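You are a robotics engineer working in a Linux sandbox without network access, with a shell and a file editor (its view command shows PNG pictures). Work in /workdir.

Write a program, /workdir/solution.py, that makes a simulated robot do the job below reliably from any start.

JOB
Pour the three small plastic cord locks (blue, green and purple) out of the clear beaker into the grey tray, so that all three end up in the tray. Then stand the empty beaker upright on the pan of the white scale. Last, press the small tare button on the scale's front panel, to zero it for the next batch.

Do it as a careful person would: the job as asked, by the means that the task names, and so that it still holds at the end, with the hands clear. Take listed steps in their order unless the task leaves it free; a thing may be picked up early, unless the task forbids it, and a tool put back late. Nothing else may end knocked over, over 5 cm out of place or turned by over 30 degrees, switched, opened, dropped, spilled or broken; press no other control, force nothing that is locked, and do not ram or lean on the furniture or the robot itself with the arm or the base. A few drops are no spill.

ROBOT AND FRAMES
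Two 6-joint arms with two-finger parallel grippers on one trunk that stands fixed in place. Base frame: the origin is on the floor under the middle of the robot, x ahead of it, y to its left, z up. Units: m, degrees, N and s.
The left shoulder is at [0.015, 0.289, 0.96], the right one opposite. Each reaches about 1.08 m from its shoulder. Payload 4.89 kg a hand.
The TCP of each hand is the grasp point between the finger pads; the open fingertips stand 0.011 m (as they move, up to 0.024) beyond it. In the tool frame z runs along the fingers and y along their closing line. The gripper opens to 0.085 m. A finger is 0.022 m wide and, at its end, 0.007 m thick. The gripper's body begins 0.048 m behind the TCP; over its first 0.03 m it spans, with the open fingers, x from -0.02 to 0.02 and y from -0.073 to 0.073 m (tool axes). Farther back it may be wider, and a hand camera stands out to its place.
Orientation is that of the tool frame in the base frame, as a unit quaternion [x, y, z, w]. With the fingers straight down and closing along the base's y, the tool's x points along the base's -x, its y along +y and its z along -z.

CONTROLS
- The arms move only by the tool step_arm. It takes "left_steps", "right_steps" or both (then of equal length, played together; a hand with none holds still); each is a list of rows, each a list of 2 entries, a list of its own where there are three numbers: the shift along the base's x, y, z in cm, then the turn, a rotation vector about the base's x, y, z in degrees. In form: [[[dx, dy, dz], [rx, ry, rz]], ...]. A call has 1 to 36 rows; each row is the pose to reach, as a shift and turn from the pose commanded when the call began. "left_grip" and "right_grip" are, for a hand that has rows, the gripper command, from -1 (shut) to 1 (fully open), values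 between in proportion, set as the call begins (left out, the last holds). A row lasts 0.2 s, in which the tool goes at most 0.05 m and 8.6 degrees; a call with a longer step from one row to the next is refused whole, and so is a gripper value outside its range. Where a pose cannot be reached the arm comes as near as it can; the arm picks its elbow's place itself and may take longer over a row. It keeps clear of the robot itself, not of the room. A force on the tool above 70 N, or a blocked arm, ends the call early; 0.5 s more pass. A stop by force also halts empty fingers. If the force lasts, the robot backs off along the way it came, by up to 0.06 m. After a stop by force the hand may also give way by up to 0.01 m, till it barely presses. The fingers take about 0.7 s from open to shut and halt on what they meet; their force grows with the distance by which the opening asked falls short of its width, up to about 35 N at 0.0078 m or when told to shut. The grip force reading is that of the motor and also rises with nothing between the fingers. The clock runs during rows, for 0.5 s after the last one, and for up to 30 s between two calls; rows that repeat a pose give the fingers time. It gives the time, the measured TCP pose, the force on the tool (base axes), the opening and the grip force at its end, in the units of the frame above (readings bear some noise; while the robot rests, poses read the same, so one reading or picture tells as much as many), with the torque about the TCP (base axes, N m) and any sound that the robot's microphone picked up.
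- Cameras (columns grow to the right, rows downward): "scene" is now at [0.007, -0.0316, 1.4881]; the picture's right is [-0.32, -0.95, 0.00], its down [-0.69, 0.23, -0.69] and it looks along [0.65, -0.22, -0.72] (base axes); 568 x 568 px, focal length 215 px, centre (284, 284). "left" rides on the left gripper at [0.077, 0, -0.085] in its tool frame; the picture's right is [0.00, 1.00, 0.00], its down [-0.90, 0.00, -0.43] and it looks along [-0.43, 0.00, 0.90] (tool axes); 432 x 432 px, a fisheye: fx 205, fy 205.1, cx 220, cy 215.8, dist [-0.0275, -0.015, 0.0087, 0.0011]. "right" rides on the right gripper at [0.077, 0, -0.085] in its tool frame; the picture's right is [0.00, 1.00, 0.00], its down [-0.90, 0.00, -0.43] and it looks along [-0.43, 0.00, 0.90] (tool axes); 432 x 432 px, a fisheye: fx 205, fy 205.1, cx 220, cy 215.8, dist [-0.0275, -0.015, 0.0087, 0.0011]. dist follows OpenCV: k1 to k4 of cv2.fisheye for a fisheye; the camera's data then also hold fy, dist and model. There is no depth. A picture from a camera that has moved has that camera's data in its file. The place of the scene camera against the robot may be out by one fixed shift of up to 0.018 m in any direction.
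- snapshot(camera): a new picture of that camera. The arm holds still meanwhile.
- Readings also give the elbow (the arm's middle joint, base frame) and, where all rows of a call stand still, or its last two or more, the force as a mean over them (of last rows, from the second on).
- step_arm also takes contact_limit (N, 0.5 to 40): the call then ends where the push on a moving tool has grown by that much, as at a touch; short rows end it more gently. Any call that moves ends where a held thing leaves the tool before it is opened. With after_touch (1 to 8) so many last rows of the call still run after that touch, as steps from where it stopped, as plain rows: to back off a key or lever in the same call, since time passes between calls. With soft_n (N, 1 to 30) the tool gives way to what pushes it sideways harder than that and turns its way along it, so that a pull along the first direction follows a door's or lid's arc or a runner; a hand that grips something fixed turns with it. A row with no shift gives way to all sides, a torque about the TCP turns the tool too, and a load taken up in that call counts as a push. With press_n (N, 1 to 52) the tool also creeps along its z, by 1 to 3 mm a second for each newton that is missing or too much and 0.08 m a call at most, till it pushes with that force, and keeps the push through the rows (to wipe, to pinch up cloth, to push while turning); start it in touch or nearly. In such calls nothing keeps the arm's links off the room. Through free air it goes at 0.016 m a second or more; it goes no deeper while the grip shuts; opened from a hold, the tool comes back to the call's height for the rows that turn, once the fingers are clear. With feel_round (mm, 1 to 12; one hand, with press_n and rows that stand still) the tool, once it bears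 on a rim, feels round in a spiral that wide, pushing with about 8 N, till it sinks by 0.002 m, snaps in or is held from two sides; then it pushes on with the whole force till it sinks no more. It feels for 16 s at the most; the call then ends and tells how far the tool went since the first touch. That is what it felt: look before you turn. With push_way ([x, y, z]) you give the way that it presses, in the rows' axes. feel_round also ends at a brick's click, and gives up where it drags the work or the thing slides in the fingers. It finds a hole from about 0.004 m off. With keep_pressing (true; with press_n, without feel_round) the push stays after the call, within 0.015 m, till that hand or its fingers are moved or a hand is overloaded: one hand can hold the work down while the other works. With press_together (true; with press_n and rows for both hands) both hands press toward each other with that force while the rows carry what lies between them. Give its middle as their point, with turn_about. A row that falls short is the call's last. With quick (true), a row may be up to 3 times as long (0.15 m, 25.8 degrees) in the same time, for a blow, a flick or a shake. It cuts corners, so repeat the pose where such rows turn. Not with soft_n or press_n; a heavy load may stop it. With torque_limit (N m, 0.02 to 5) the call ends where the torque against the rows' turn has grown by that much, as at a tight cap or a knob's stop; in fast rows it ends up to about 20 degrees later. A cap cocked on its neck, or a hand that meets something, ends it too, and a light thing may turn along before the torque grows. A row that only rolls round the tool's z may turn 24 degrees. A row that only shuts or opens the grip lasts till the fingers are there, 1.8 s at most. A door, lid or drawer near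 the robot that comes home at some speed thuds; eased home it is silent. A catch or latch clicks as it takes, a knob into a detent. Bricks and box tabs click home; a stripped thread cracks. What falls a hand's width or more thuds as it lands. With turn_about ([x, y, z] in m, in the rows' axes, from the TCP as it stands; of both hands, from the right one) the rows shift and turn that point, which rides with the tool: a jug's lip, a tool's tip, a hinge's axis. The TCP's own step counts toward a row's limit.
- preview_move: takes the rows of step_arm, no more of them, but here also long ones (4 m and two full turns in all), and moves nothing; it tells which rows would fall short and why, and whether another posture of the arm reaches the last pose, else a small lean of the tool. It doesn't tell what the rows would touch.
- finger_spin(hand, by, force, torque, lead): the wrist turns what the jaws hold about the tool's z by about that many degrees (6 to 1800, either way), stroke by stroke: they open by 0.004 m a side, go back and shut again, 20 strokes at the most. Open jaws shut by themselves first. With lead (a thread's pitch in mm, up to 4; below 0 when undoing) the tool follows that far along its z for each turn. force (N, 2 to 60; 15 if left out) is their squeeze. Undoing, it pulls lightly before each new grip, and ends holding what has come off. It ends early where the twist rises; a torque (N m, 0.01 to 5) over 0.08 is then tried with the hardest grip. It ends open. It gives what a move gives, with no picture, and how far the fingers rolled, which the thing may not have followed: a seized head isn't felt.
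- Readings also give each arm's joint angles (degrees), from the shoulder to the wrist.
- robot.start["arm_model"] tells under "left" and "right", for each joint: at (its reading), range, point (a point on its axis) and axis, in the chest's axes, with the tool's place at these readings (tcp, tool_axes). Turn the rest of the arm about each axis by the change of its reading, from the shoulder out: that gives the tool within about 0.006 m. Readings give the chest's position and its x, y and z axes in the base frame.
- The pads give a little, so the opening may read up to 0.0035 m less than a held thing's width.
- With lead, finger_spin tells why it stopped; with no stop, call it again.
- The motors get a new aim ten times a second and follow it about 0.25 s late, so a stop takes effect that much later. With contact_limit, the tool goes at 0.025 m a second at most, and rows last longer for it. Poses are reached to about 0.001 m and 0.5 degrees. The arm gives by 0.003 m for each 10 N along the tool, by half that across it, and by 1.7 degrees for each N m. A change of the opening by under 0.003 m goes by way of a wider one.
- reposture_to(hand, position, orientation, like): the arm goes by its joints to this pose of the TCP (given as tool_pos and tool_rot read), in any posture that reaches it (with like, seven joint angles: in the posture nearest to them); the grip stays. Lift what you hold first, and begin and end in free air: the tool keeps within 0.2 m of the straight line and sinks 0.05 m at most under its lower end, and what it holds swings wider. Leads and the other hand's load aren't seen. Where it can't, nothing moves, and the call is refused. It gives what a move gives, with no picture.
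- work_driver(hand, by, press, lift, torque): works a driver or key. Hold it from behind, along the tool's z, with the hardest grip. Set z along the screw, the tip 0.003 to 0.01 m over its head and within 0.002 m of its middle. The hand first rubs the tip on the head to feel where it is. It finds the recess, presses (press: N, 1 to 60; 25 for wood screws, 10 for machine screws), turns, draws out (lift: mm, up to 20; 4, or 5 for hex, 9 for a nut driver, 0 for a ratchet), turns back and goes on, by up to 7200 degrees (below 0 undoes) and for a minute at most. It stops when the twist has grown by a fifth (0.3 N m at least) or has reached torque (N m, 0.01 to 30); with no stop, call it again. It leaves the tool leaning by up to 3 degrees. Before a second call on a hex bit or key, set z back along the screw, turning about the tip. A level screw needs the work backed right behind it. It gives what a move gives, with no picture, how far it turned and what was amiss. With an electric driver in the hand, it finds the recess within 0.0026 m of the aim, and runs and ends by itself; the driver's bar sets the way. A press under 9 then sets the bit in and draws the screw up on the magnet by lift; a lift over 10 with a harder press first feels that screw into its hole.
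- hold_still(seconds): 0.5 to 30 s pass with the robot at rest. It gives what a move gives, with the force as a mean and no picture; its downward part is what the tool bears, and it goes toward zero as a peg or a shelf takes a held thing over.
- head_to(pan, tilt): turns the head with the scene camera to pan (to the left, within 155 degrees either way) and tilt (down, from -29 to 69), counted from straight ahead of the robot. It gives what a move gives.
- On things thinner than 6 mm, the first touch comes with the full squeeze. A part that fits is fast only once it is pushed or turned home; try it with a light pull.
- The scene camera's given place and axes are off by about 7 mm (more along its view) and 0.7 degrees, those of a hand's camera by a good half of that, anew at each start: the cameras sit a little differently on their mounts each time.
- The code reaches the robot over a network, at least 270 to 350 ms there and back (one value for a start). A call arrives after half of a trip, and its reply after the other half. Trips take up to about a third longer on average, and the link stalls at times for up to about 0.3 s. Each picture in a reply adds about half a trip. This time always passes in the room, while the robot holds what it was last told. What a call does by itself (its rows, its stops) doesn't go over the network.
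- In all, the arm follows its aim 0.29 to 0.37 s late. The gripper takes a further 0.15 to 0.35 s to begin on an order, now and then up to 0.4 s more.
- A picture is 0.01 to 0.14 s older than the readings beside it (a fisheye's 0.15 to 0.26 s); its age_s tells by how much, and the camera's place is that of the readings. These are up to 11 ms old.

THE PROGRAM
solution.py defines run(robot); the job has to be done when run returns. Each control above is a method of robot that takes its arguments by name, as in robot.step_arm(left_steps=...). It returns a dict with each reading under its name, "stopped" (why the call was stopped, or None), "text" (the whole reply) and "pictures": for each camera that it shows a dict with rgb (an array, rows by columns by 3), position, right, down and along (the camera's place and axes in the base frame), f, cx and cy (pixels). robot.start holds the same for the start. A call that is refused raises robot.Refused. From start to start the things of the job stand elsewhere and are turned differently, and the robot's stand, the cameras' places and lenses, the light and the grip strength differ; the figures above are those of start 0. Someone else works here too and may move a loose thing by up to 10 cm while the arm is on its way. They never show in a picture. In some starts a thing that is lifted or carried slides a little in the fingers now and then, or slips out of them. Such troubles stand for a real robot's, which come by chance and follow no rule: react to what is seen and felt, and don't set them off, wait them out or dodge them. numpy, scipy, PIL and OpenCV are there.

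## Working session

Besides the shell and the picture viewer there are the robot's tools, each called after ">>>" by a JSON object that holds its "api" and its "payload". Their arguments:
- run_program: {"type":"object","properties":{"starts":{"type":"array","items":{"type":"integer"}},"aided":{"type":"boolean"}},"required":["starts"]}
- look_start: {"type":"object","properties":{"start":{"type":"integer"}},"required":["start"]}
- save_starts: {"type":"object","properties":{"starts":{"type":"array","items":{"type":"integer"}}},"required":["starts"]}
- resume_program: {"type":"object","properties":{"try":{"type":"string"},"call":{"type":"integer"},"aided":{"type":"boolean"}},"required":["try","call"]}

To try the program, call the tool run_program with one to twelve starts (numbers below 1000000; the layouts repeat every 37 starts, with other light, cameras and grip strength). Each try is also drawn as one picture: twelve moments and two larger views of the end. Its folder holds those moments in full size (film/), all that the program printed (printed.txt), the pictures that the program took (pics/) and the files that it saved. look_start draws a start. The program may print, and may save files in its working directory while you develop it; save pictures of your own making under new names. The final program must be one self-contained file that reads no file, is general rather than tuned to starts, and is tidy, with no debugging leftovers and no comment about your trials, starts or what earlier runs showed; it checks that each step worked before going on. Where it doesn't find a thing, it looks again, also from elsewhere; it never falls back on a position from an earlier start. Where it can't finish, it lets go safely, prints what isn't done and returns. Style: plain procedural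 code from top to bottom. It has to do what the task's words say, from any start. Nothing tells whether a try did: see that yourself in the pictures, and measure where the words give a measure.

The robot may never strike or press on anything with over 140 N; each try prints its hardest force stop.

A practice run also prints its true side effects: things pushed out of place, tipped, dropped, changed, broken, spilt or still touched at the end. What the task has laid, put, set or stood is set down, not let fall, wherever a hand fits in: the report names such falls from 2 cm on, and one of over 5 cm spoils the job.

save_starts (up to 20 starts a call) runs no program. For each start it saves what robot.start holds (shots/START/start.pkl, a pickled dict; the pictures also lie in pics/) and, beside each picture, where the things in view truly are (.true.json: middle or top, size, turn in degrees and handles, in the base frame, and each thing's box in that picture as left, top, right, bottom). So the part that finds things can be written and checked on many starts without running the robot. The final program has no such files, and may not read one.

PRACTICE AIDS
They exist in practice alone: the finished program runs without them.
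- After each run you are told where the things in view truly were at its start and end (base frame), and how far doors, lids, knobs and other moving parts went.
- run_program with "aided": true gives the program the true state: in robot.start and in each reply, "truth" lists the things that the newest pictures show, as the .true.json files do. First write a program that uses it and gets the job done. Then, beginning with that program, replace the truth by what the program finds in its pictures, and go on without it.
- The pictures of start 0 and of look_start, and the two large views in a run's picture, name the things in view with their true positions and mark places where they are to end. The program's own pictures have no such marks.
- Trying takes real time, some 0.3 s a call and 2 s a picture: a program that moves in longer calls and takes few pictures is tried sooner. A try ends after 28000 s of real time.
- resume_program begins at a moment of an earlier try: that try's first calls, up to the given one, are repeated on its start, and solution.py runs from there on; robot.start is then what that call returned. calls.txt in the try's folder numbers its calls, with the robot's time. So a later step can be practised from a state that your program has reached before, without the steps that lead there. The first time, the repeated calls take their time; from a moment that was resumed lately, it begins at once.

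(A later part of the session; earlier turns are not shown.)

View /workdir/pics/g.png

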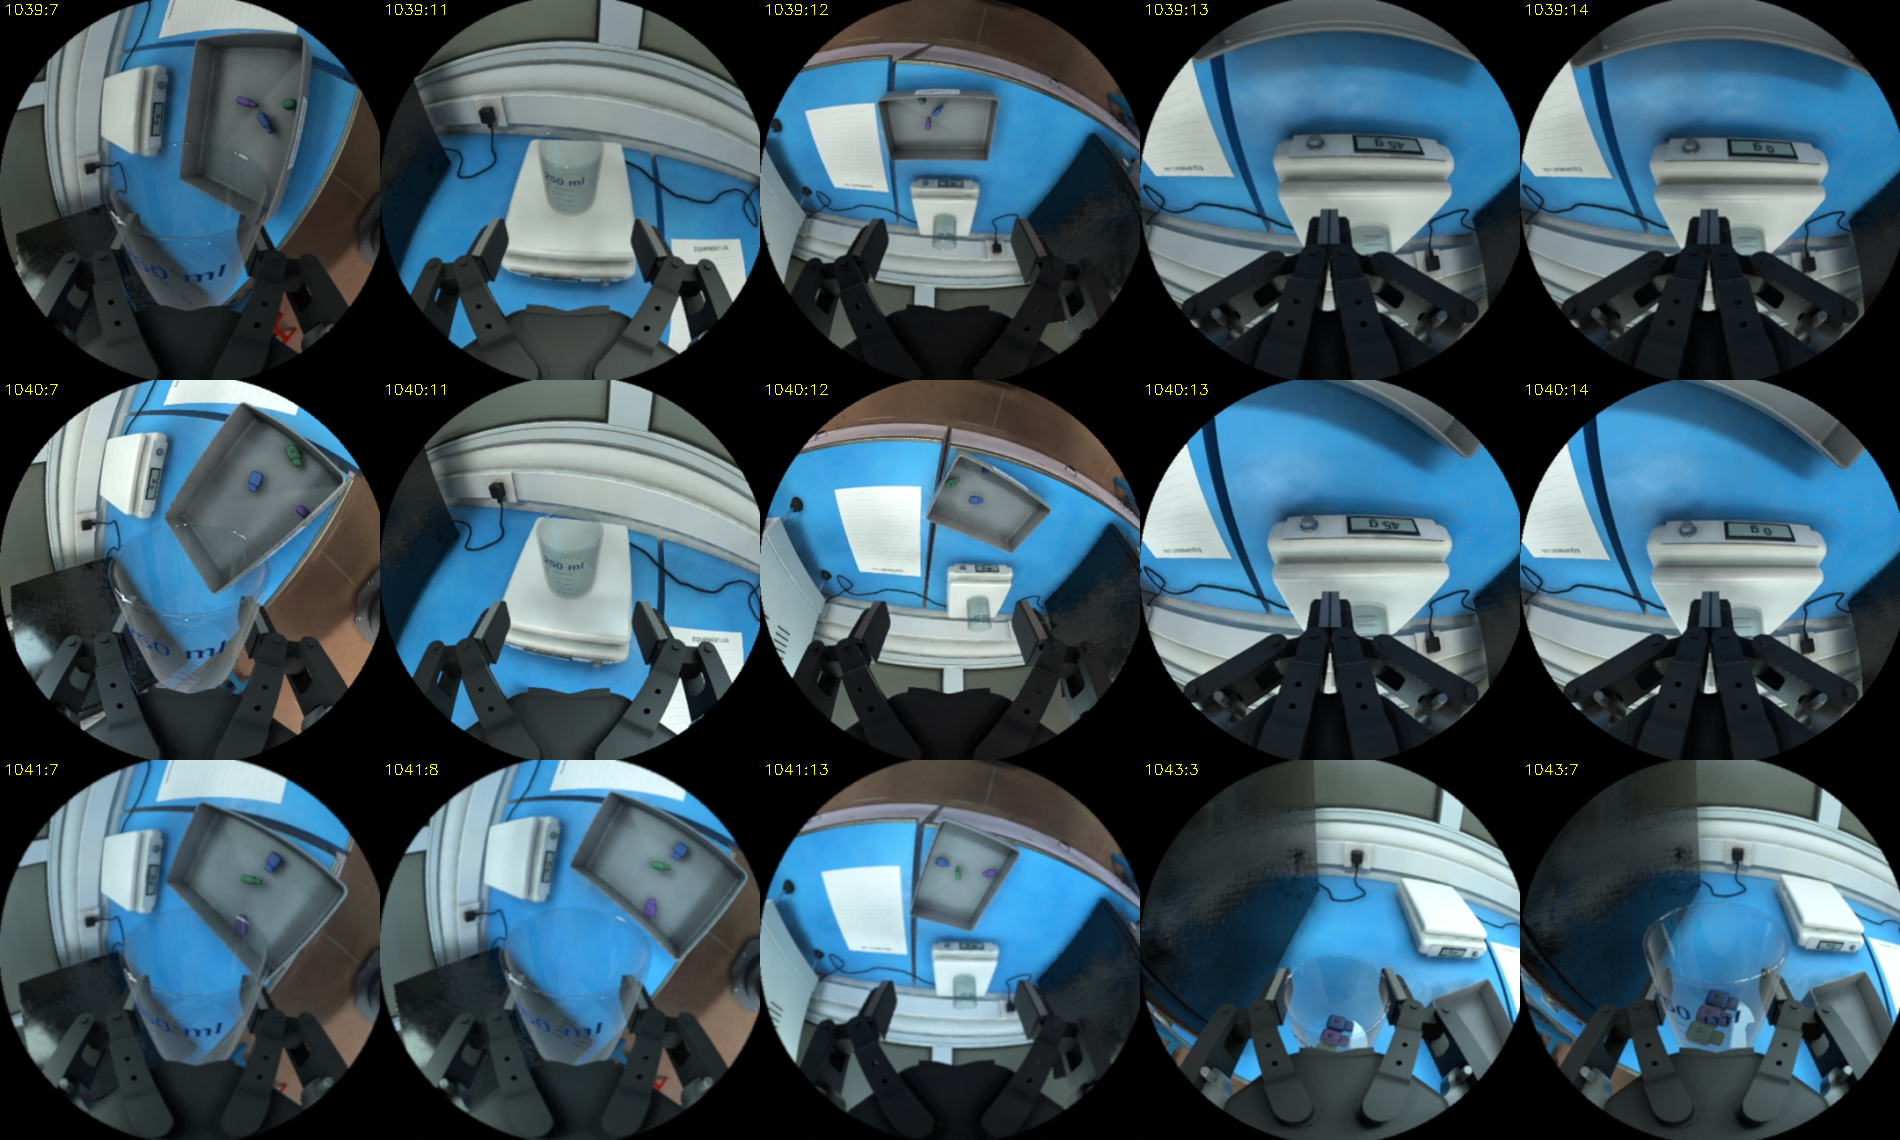

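>>> {"api": "run_program", "payload": {"starts": [50311,50312,50313,50314,50315,50316,50317,50318,50319,50320,50321,50322]}}

```text
start 50311: the program ran to its end; ended at 95 s after 48 calls; force stops 0; side effects: none; picture: runs/029_start50311/film.png
truly, at the start (base frame, m): beaker middle [0.63, 0.099, 0.845], turned -90.0 degrees; sample tray middle [0.645, -0.132, 0.823], turned -59.0 degrees; cord lock middle [0.612, 0.1, 0.809], turned -92.0 degrees; cord lock middle [0.63, 0.1, 0.809], turned -90.0 degrees; cord lock middle [0.648, 0.1, 0.809], turned -88.0 degrees; parts scale pan top [0.959, -0.102, 0.864], turned -82.0 degrees; computer power button middle [0.558, 0.268, 0.923], slid to -0.0 (shut 0.0, open 0.003); computer middle [0.788, 0.31, 1.012], turned -90.0 degrees
truly, at the end (base frame, m): beaker middle [0.936, -0.11, 0.909], turned -96.0 degrees; sample tray middle [0.645, -0.132, 0.823], turned -59.0 degrees; cord lock middle [0.635, -0.197, 0.81], turned -86.0 degrees; cord lock middle [0.59, -0.154, 0.81], turned 144.0 degrees; cord lock middle [0.639, -0.149, 0.81], turned 79.0 degrees; parts scale pan top [0.959, -0.102, 0.864], turned -82.0 degrees; computer power button middle [0.558, 0.268, 0.923], slid to -0.0 (shut 0.0, open 0.003); log sheet middle [0.78, -0.4, 0.8]; pull tester up button middle [0.614, 0.597, 0.954], slid to -0.0 (shut 0.0, open 0.003)
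truly, parts that move: computer power button slides from 0 (shut) to 3 (open) mm: -0 at the start, -0 to -0 on the way, -0 at the end; pull tester up button slides from 0 (shut) to 3 (open) mm: -0 at the start, -0 to -0 on the way, -0 at the end; parts scale tare button slides from 0 (shut) to 3 (open) mm: -0 at the start, -0 to 2.7 on the way, -0 at the end; computer bench fourth door turns from 0 (shut) to 100 (open) degrees: 0 at the start, 0 to 0 on the way, 0 at the end
Done: the cord locks are in the tray, the beaker stands on the scale and the scale reads zero.

start 50312: the program ran to its end; ended at 95 s after 48 calls; force stops 0; side effects: none; picture: runs/029_start50312/film.png
truly, at the start (base frame, m): beaker middle [0.58, 0.149, 0.845], turned -90.0 degrees; sample tray middle [0.568, -0.096, 0.823], turned -178.0 degrees; cord lock middle [0.562, 0.15, 0.809], turned -92.0 degrees; cord lock middle [0.58, 0.15, 0.809], turned -90.0 degrees; cord lock middle [0.598, 0.15, 0.809], turned -88.0 degrees; parts scale pan top [0.909, -0.052, 0.864], turned -82.0 degrees; computer power button middle [0.508, 0.318, 0.923], slid to -0.0 (shut 0.0, open 0.003); computer middle [0.738, 0.36, 1.012], turned -90.0 degrees; log sheet middle [0.73, -0.35, 0.8]
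truly, at the end (base frame, m): beaker middle [0.885, -0.055, 0.909], turned -92.0 degrees; sample tray middle [0.568, -0.096, 0.823], turned -178.0 degrees; cord lock middle [0.521, -0.159, 0.81], turned 176.0 degrees; cord lock middle [0.565, -0.15, 0.813], turned 60.0 degrees; cord lock middle [0.558, -0.109, 0.81], turned -171.0 degrees; parts scale pan top [0.909, -0.052, 0.864], turned -82.0 degrees; computer power button middle [0.508, 0.318, 0.923], slid to -0.0 (shut 0.0, open 0.003); log sheet middle [0.73, -0.35, 0.8]; pull tester up button middle [0.564, 0.647, 0.954], slid to -0.0 (shut 0.0, open 0.003); computer middle [0.738, 0.36, 1.012], turned -90.0 degrees
truly, parts that move: computer power button slides from 0 (shut) to 3 (open) mm: -0 at the start, -0 to -0 on the way, -0 at the end; pull tester up button slides from 0 (shut) to 3 (open) mm: -0 at the start, -0 to -0 on the way, -0 at the end; parts scale tare button slides from 0 (shut) to 3 (open) mm: -0 at the start, -0 to 2.5 on the way, -0 at the end; computer bench fourth door turns from 0 (shut) to 100 (open) degrees: 0 at the start, 0 to 0 on the way, 0 at the end
Done: the cord locks are in the tray, the beaker stands on the scale and the scale reads zero.

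start 50313: the program ran to its end; ended at 92 s after 48 calls; force stops 0; side effects: none; picture: runs/029_start50313/film.png
truly, at the start (base frame, m): beaker middle [0.63, 0.199, 0.845], turned -90.0 degrees; sample tray middle [0.695, -0.048, 0.822], turned 80.0 degrees; cord lock middle [0.612, 0.2, 0.809], turned -92.0 degrees; cord lock middle [0.63, 0.2, 0.809], turned -90.0 degrees; cord lock middle [0.648, 0.2, 0.809], turned -88.0 degrees; parts scale pan top [0.959, -0.002, 0.864], turned -82.0 degrees; computer power button middle [0.558, 0.368, 0.923], slid to -0.0 (shut 0.0, open 0.003); computer middle [0.788, 0.41, 1.012], turned -90.0 degrees
truly, at the end (base frame, m): beaker middle [0.943, -0.002, 0.909], turned -89.0 degrees; sample tray middle [0.695, -0.048, 0.822], turned 80.0 degrees; cord lock middle [0.672, -0.137, 0.812], turned -111.0 degrees; cord lock middle [0.674, -0.113, 0.812], turned 173.0 degrees; cord lock middle [0.671, -0.044, 0.809], turned 152.0 degrees; parts scale pan top [0.959, -0.002, 0.864], turned -82.0 degrees; computer power button middle [0.558, 0.368, 0.923], slid to -0.0 (shut 0.0, open 0.003); log sheet middle [0.78, -0.3, 0.8]
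truly, parts that move: computer power button slides from 0 (shut) to 3 (open) mm: -0 at the start, -0 to -0 on the way, -0 at the end; parts scale tare button slides from 0 (shut) to 3 (open) mm: -0 at the start, -0 to 2.6 on the way, -0 at the end; computer bench fourth door turns from 0 (shut) to 100 (open) degrees: 0 at the start, 0 to 0 on the way, 0 at the end
Done: the cord locks are in the tray, the beaker stands on the scale and the scale reads zero.

start 50314: the program ran to its end; ended at 97 s after 48 calls; force stops 0; side effects: none; picture: runs/029_start50314/film.png
truly, at the start (base frame, m): beaker middle [0.68, 0.199, 0.845], turned -90.0 degrees; sample tray middle [0.687, -0.025, 0.823], turned 17.0 degrees; cord lock middle [0.662, 0.2, 0.809], turned -92.0 degrees; cord lock middle [0.68, 0.2, 0.809], turned -90.0 degrees; cord lock middle [0.698, 0.2, 0.809], turned -88.0 degrees; parts scale pan top [1.009, -0.002, 0.864], turned -82.0 degrees; computer power button middle [0.608, 0.368, 0.923], slid to -0.0 (shut 0.0, open 0.003); computer middle [0.838, 0.41, 1.012], turned -90.0 degrees; log sheet middle [0.83, -0.3, 0.8]; pull tester up button middle [0.664, 0.697, 0.954], slid to -0.0 (shut 0.0, open 0.003); pull tester stop button middle [0.644, 0.697, 0.923], slid to -0.0 (shut 0.0, open 0.003)
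truly, at the end (base frame, m): beaker middle [0.99, -0.004, 0.909], turned -90.0 degrees; sample tray middle [0.687, -0.025, 0.823], turned 17.0 degrees; cord lock middle [0.65, -0.089, 0.81], turned -16.0 degrees; cord lock middle [0.622, -0.075, 0.81], turned -136.0 degrees; cord lock middle [0.655, -0.062, 0.81], turned -144.0 degrees; parts scale pan top [1.009, -0.002, 0.864], turned -82.0 degrees; computer power button middle [0.608, 0.368, 0.923], slid to -0.0 (shut 0.0, open 0.003); log sheet middle [0.83, -0.3, 0.8]
truly, parts that move: computer power button slides from 0 (shut) to 3 (open) mm: -0 at the start, -0 to -0 on the way, -0 at the end; pull tester up button slides from 0 (shut) to 3 (open) mm: -0 at the start, -0 to -0 on the way, -0 at the end; pull tester stop button slides from 0 (shut) to 3 (open) mm: -0 at the start, -0 to -0 on the way, -0 at the end; parts scale tare button slides from 0 (shut) to 3 (open) mm: -0 at the start, -0 to 2.7 on the way, -0 at the end; computer bench fourth door turns from 0 (shut) to 100 (open) degrees: 0 at the start, 0 to 0 on the way, 0 at the end
Done: the cord locks are in the tray, the beaker stands on the scale and the scale reads zero.

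start 50315: the program ran to its end; ended at 96 s after 48 calls; force stops 0; side effects: none; picture: runs/029_start50315/film.png
truly, at the start (base frame, m): beaker middle [0.63, 0.199, 0.845], turned -90.0 degrees; sample tray middle [0.651, -0.054, 0.822], turned 70.0 degrees; cord lock middle [0.612, 0.2, 0.809], turned -92.0 degrees; cord lock middle [0.63, 0.2, 0.809], turned -90.0 degrees; cord lock middle [0.648, 0.2, 0.809], turned -88.0 degrees; parts scale pan top [0.959, -0.002, 0.864], turned -82.0 degrees; computer power button middle [0.558, 0.368, 0.923], slid to -0.0 (shut 0.0, open 0.003); computer middle [0.788, 0.41, 1.012], turned -90.0 degrees
truly, at the end (base frame, m): beaker middle [0.938, -0.008, 0.909], turned -90.0 degrees; sample tray middle [0.651, -0.054, 0.822], turned 71.0 degrees; cord lock middle [0.618, -0.114, 0.809], turned -118.0 degrees; cord lock middle [0.657, -0.099, 0.809], turned -32.0 degrees; cord lock middle [0.629, -0.084, 0.809], turned -117.0 degrees; parts scale pan top [0.959, -0.002, 0.864], turned -82.0 degrees; computer power button middle [0.558, 0.368, 0.923], slid to -0.0 (shut 0.0, open 0.003); log sheet middle [0.78, -0.3, 0.8]
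truly, parts that move: computer power button slides from 0 (shut) to 3 (open) mm: -0 at the start, -0 to -0 on the way, -0 at the end; parts scale tare button slides from 0 (shut) to 3 (open) mm: -0 at the start, -0 to 2.6 on the way, -0 at the end; computer bench fourth door turns from 0 (shut) to 100 (open) degrees: 0 at the start, 0 to 0 on the way, 0 at the end
Done: the cord locks are in the tray, the beaker stands on the scale and the scale reads zero.

start 50316: the program ran to its end; ended at 94 s after 48 calls; force stops 0; side effects: none; picture: runs/029_start50316/film.png
truly, at the start (base frame, m): beaker middle [0.63, 0.149, 0.845], turned -90.0 degrees; sample tray middle [0.661, -0.11, 0.822], turned 170.0 degrees; cord lock middle [0.63, 0.15, 0.809], turned -90.0 degrees; cord lock middle [0.648, 0.15, 0.809], turned -88.0 degrees; parts scale pan top [0.959, -0.052, 0.864], turned -82.0 degrees; computer power button middle [0.558, 0.318, 0.923], slid to -0.0 (shut 0.0, open 0.003); computer middle [0.788, 0.36, 1.012], turned -90.0 degrees
truly, at the end (base frame, m): beaker middle [0.943, -0.055, 0.909], turned -93.0 degrees; sample tray middle [0.661, -0.11, 0.822], turned 170.0 degrees; cord lock middle [0.632, -0.163, 0.809], turned 132.0 degrees; cord lock middle [0.622, -0.133, 0.812], turned -156.0 degrees; cord lock middle [0.653, -0.14, 0.809], turned -31.0 degrees; parts scale pan top [0.959, -0.052, 0.864], turned -82.0 degrees; computer power button middle [0.558, 0.318, 0.923], slid to -0.0 (shut 0.0, open 0.003); log sheet middle [0.78, -0.35, 0.8]
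truly, parts that move: computer power button slides from 0 (shut) to 3 (open) mm: -0 at the start, -0 to -0 on the way, -0 at the end; parts scale tare button slides from 0 (shut) to 3 (open) mm: -0 at the start, -0 to 2.6 on the way, -0 at the end; computer bench fourth door turns from 0 (shut) to 100 (open) degrees: 0 at the start, 0 to 0 on the way, 0 at the end
Done: the cord locks are in the tray, the beaker stands on the scale and the scale reads zero.

start 50317: the program ran to its end; ended at 94 s after 48 calls; force stops 0; side effects: none; picture: runs/029_start50317/film.png
truly, at the start (base frame, m): beaker middle [0.68, 0.149, 0.845], turned -90.0 degrees; sample tray middle [0.691, -0.085, 0.823], turned 170.0 degrees; cord lock middle [0.662, 0.15, 0.809], turned -92.0 degrees; cord lock middle [0.68, 0.15, 0.809], turned -90.0 degrees; cord lock middle [0.698, 0.15, 0.809], turned -88.0 degrees; parts scale pan top [1.009, -0.052, 0.864], turned -82.0 degrees; computer power button middle [0.608, 0.318, 0.923], slid to -0.0 (shut 0.0, open 0.003); computer middle [0.838, 0.36, 1.012], turned -90.0 degrees; pull tester up button middle [0.664, 0.647, 0.954], slid to -0.0 (shut 0.0, open 0.003)
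truly, at the end (base frame, m): beaker middle [0.986, -0.055, 0.909], turned -91.0 degrees; sample tray middle [0.691, -0.085, 0.823], turned 170.0 degrees; cord lock middle [0.738, -0.148, 0.81], turned 149.0 degrees; cord lock middle [0.669, -0.131, 0.81], turned 137.0 degrees; cord lock middle [0.7, -0.123, 0.81], turned -49.0 degrees; computer power button middle [0.608, 0.318, 0.923], slid to -0.0 (shut 0.0, open 0.003); log sheet middle [0.83, -0.35, 0.8]
truly, parts that move: computer power button slides from 0 (shut) to 3 (open) mm: -0 at the start, -0 to -0 on the way, -0 at the end; pull tester up button slides from 0 (shut) to 3 (open) mm: -0 at the start, -0 to -0 on the way, -0 at the end; parts scale tare button slides from 0 (shut) to 3 (open) mm: -0 at the start, -0 to 2.7 on the way, -0 at the end; computer bench fourth door turns from 0 (shut) to 100 (open) degrees: 0 at the start, 0 to 0 on the way, 0 at the end
Done: the cord locks are in the tray, the beaker stands on the scale and the scale reads zero.

start 50318: the program ran to its end; ended at 92 s after 48 calls; force stops 0; side effects: none; picture: runs/029_start50318/film.png
truly, at the start (base frame, m): beaker middle [0.58, 0.149, 0.845], turned -90.0 degrees; sample tray middle [0.579, -0.072, 0.823], turned 63.0 degrees; cord lock middle [0.562, 0.15, 0.809], turned -92.0 degrees; cord lock middle [0.58, 0.15, 0.809], turned -90.0 degrees; cord lock middle [0.598, 0.15, 0.809], turned -88.0 degrees; parts scale pan top [0.909, -0.052, 0.864], turned -82.0 degrees; computer power button middle [0.508, 0.318, 0.923], slid to -0.0 (shut 0.0, open 0.003); computer middle [0.738, 0.36, 1.012], turned -90.0 degrees; log sheet middle [0.73, -0.35, 0.8]
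truly, at the end (base frame, m): beaker middle [0.889, -0.058, 0.909], turned -92.0 degrees; sample tray middle [0.579, -0.072, 0.823], turned 63.0 degrees; cord lock middle [0.561, -0.171, 0.81], turned -17.0 degrees; cord lock middle [0.551, -0.099, 0.81], turned 24.0 degrees; cord lock middle [0.57, -0.138, 0.813], turned -112.0 degrees; parts scale pan top [0.909, -0.052, 0.864], turned -82.0 degrees; computer power button middle [0.508, 0.318, 0.923], slid to -0.0 (shut 0.0, open 0.003); log sheet middle [0.73, -0.35, 0.8]; pull tester up button middle [0.564, 0.647, 0.954], slid to -0.0 (shut 0.0, open 0.003); computer middle [0.738, 0.36, 1.012], turned -90.0 degrees
truly, parts that move: computer power button slides from 0 (shut) to 3 (open) mm: -0 at the start, -0 to -0 on the way, -0 at the end; pull tester up button slides from 0 (shut) to 3 (open) mm: -0 at the start, -0 to -0 on the way, -0 at the end; parts scale tare button slides from 0 (shut) to 3 (open) mm: -0 at the start, -0 to 2.5 on the way, -0 at the end; computer bench fourth door turns from 0 (shut) to 100 (open) degrees: 0 at the start, 0 to 0 on the way, 0 at the end
Done: the cord locks are in the tray, the beaker stands on the scale and the scale reads zero.

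start 50319: the program ran to its end; ended at 94 s after 48 calls; force stops 0; side effects: none; picture: runs/029_start50319/film.png
truly, at the start (base frame, m): beaker middle [0.63, 0.149, 0.845], turned -90.0 degrees; sample tray middle [0.674, -0.104, 0.822], turned 94.0 degrees; cord lock middle [0.612, 0.15, 0.809], turned -92.0 degrees; cord lock middle [0.63, 0.15, 0.809], turned -90.0 degrees; cord lock middle [0.648, 0.15, 0.809], turned -88.0 degrees; parts scale pan top [0.959, -0.052, 0.864], turned -82.0 degrees; computer power button middle [0.558, 0.318, 0.923], slid to -0.0 (shut 0.0, open 0.003); computer middle [0.788, 0.36, 1.012], turned -90.0 degrees; log sheet middle [0.78, -0.35, 0.8]
truly, at the end (base frame, m): beaker middle [0.938, -0.055, 0.909], turned -88.0 degrees; sample tray middle [0.674, -0.104, 0.822], turned 94.0 degrees; cord lock middle [0.622, -0.145, 0.809], turned 103.0 degrees; cord lock middle [0.705, -0.13, 0.809], turned 0.0 degrees; cord lock middle [0.651, -0.16, 0.809], turned 123.0 degrees; parts scale pan top [0.959, -0.052, 0.864], turned -82.0 degrees; computer power button middle [0.558, 0.318, 0.923], slid to -0.0 (shut 0.0, open 0.003); log sheet middle [0.78, -0.35, 0.8]
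truly, parts that move: computer power button slides from 0 (shut) to 3 (open) mm: -0 at the start, -0 to -0 on the way, -0 at the end; parts scale tare button slides from 0 (shut) to 3 (open) mm: -0 at the start, -0 to 2.7 on the way, -0 at the end; computer bench fourth door turns from 0 (shut) to 100 (open) degrees: 0 at the start, 0 to 0 on the way, 0 at the end
Done: the cord locks are in the tray, the beaker stands on the scale and the scale reads zero.

start 50320: the program ran to its end; ended at 98 s after 48 calls; force stops 0; side effects: none; picture: runs/029_start50320/film.png
truly, at the start (base frame, m): beaker middle [0.63, 0.099, 0.845], turned -90.0 degrees; sample tray middle [0.644, -0.137, 0.823], turned -166.0 degrees; cord lock middle [0.612, 0.1, 0.809], turned -92.0 degrees; cord lock middle [0.63, 0.1, 0.809], turned -90.0 degrees; cord lock middle [0.648, 0.1, 0.809], turned -88.0 degrees; parts scale pan top [0.959, -0.102, 0.864], turned -82.0 degrees; computer power button middle [0.558, 0.268, 0.923], slid to -0.0 (shut 0.0, open 0.003); computer middle [0.788, 0.31, 1.012], turned -90.0 degrees
truly, at the end (base frame, m): beaker middle [0.937, -0.104, 0.909], turned -96.0 degrees; sample tray middle [0.644, -0.137, 0.823], turned -166.0 degrees; cord lock middle [0.636, -0.196, 0.81], turned -146.0 degrees; cord lock middle [0.623, -0.175, 0.81], turned 118.0 degrees; cord lock middle [0.676, -0.138, 0.81], turned 2.0 degrees; parts scale pan top [0.959, -0.102, 0.864], turned -82.0 degrees; computer power button middle [0.558, 0.268, 0.923], slid to -0.0 (shut 0.0, open 0.003); log sheet middle [0.78, -0.4, 0.8]; pull tester up button middle [0.614, 0.597, 0.954], slid to -0.0 (shut 0.0, open 0.003); pull tester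 stop button middle [0.594, 0.597, 0.923], slid to -0.0 (shut 0.0, open 0.003)
truly, parts that move: computer power button slides from 0 (shut) to 3 (open) mm: -0 at the start, -0 to -0 on the way, -0 at the end; pull tester up button slides from 0 (shut) to 3 (open) mm: -0 at the start, -0 to -0 on the way, -0 at the end; pull tester stop button slides from 0 (shut) to 3 (open) mm: -0 at the start, -0 to -0 on the way, -0 at the end; parts scale tare button slides from 0 (shut) to 3 (open) mm: -0 at the start, -0 to 2.7 on the way, -0 at the end; computer bench fourth door turns from 0 (shut) to 100 (open) degrees: 0 at the start, 0 to 0 on the way, 0 at the end
Done: the cord locks are in the tray, the beaker stands on the scale and the scale reads zero.

start 50321: the program ran to its end; ended at 95 s after 48 calls; force stops 0; side effects: none; picture: runs/029_start50321/film.png
truly, at the start (base frame, m): beaker middle [0.63, 0.149, 0.845], turned -90.0 degrees; sample tray middle [0.662, -0.095, 0.822], turned -124.0 degrees; cord lock middle [0.612, 0.15, 0.809], turned -92.0 degrees; cord lock middle [0.63, 0.15, 0.809], turned -90.0 degrees; cord lock middle [0.648, 0.15, 0.809], turned -88.0 degrees; parts scale pan top [0.959, -0.052, 0.864], turned -82.0 degrees; computer power button middle [0.558, 0.318, 0.923], slid to -0.0 (shut 0.0, open 0.003); computer middle [0.788, 0.36, 1.012], turned -90.0 degrees
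truly, at the end (base frame, m): beaker middle [0.934, -0.053, 0.909], turned -87.0 degrees; sample tray middle [0.662, -0.095, 0.822], turned -124.0 degrees; cord lock middle [0.664, -0.163, 0.812], turned -98.0 degrees; cord lock middle [0.67, -0.139, 0.812], turned -2.0 degrees; cord lock middle [0.649, -0.115, 0.809], turned 79.0 degrees; parts scale pan top [0.959, -0.052, 0.864], turned -82.0 degrees; computer power button middle [0.558, 0.318, 0.923], slid to -0.0 (shut 0.0, open 0.003); log sheet middle [0.78, -0.35, 0.8]
truly, parts that move: computer power button slides from 0 (shut) to 3 (open) mm: -0 at the start, -0 to -0 on the way, -0 at the end; parts scale tare button slides from 0 (shut) to 3 (open) mm: -0 at the start, -0 to 2.6 on the way, -0 at the end; computer bench fourth door turns from 0 (shut) to 100 (open) degrees: 0 at the start, 0 to 0 on the way, 0 at the end
Done: the cord locks are in the tray, the beaker stands on the scale and the scale reads zero.

start 50322: the program ran to its end; ended at 95 s after 48 calls; force stops 0; side effects: none; picture: runs/029_start50322/film.png
truly, at the start (base frame, m): beaker middle [0.63, 0.199, 0.845], turned -90.0 degrees; sample tray middle [0.629, -0.028, 0.823], turned 172.0 degrees; cord lock middle [0.612, 0.2, 0.809], turned -92.0 degrees; cord lock middle [0.63, 0.2, 0.809], turned -90.0 degrees; cord lock middle [0.648, 0.2, 0.809], turned -88.0 degrees; parts scale pan top [0.959, -0.002, 0.864], turned -82.0 degrees; computer power button middle [0.558, 0.368, 0.923], slid to -0.0 (shut 0.0, open 0.003); computer middle [0.788, 0.41, 1.012], turned -90.0 degrees
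truly, at the end (base frame, m): beaker middle [0.941, -0.004, 0.909], turned -86.0 degrees; sample tray middle [0.629, -0.028, 0.823], turned 172.0 degrees; cord lock middle [0.597, -0.082, 0.81], turned -101.0 degrees; cord lock middle [0.629, -0.042, 0.81], turned 138.0 degrees; parts scale pan top [0.959, -0.002, 0.864], turned -82.0 degrees; computer power button middle [0.558, 0.368, 0.923], slid to -0.0 (shut 0.0, open 0.003); log sheet middle [0.78, -0.3, 0.8]
truly, parts that move: computer power button slides from 0 (shut) to 3 (open) mm: -0 at the start, -0 to -0 on the way, -0 at the end; parts scale tare button slides from 0 (shut) to 3 (open) mm: -0 at the start, -0 to 3 on the way, -0 at the end; computer bench fourth door turns from 0 (shut) to 100 (open) degrees: 0 at the start, 0 to 0 on the way, 0 at the end
Done: the cord locks are in the tray, the beaker stands on the scale and the scale reads zero.
```

```bash
cd /workdir && python - <<'EOF'
import glob,cv2,numpy as np
tiles=[]
for d in sorted(glob.glob('runs/02[89]_*')):
    F=[f for f in sorted(glob.glob(d+'/pics/*_right.png')) if '/000_' not in f]
    a=cv2.imread(F[-8])[10:250,180:420]; b=cv2.imread(F[-4])[110:270,150:290]; c=cv2.imread(F[-1])[130:210,150:350]
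    t=np.zeros((240,320,3),np.uint8); t[:200,:200]=cv2.resize(a,(200,200),interpolation=cv2.INTER_AREA); t[:137,200:]=cv2.resize(b,(120,137),interpolation=cv2.INTER_AREA)
    t[160:,120:]=c[::-1,::-1]
    cv2.putText(t,d.split('start')[1],(3,225),0,0.6,(0,255,255),1); tiles.append(t)
cv2.imwrite('pics/final.png',np.vstack([np.hstack(tiles[i:i+6]) for i in range(0,24,6)]))
EOF
md5sum solution.py dev/sol.py; grep -n "#" solution.py; for d in runs/02[89]_*; do cmp -s $d/solution.py solution.py || echo differs $d; done
```

```text
3d2bbad3cf086e5efa1c50ade6beef99  solution.py
3d2bbad3cf086e5efa1c50ade6beef99  dev/sol.py
16:# The bench, and the sizes of the things; the scale's parts are given in its own frame.
27:# The right arm, and the parts of its hand in the tool frame.
35:# Postures as joint angles, and poses in free air as (position, azimuth, pitch).
52:# Geometry
141:# Pictures
258:# Finding things
425:# Moving
518:# The steps of the job
```

View /workdir/pics/final.png

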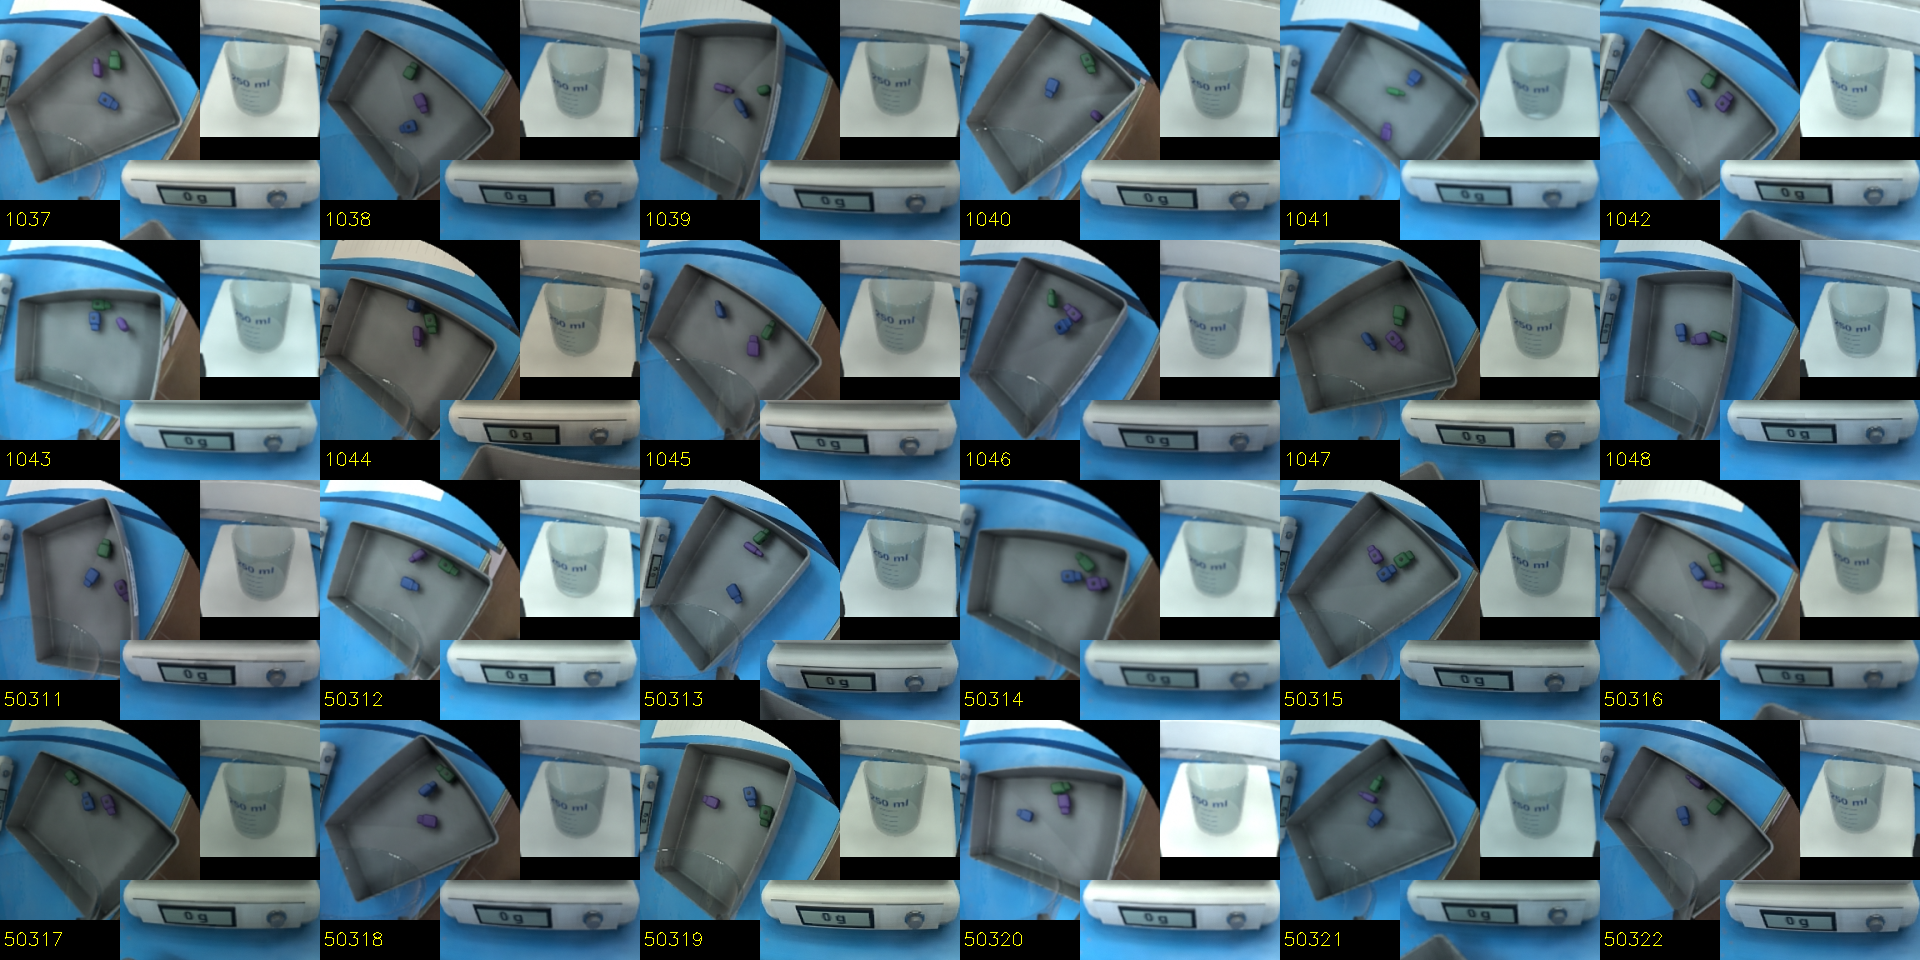

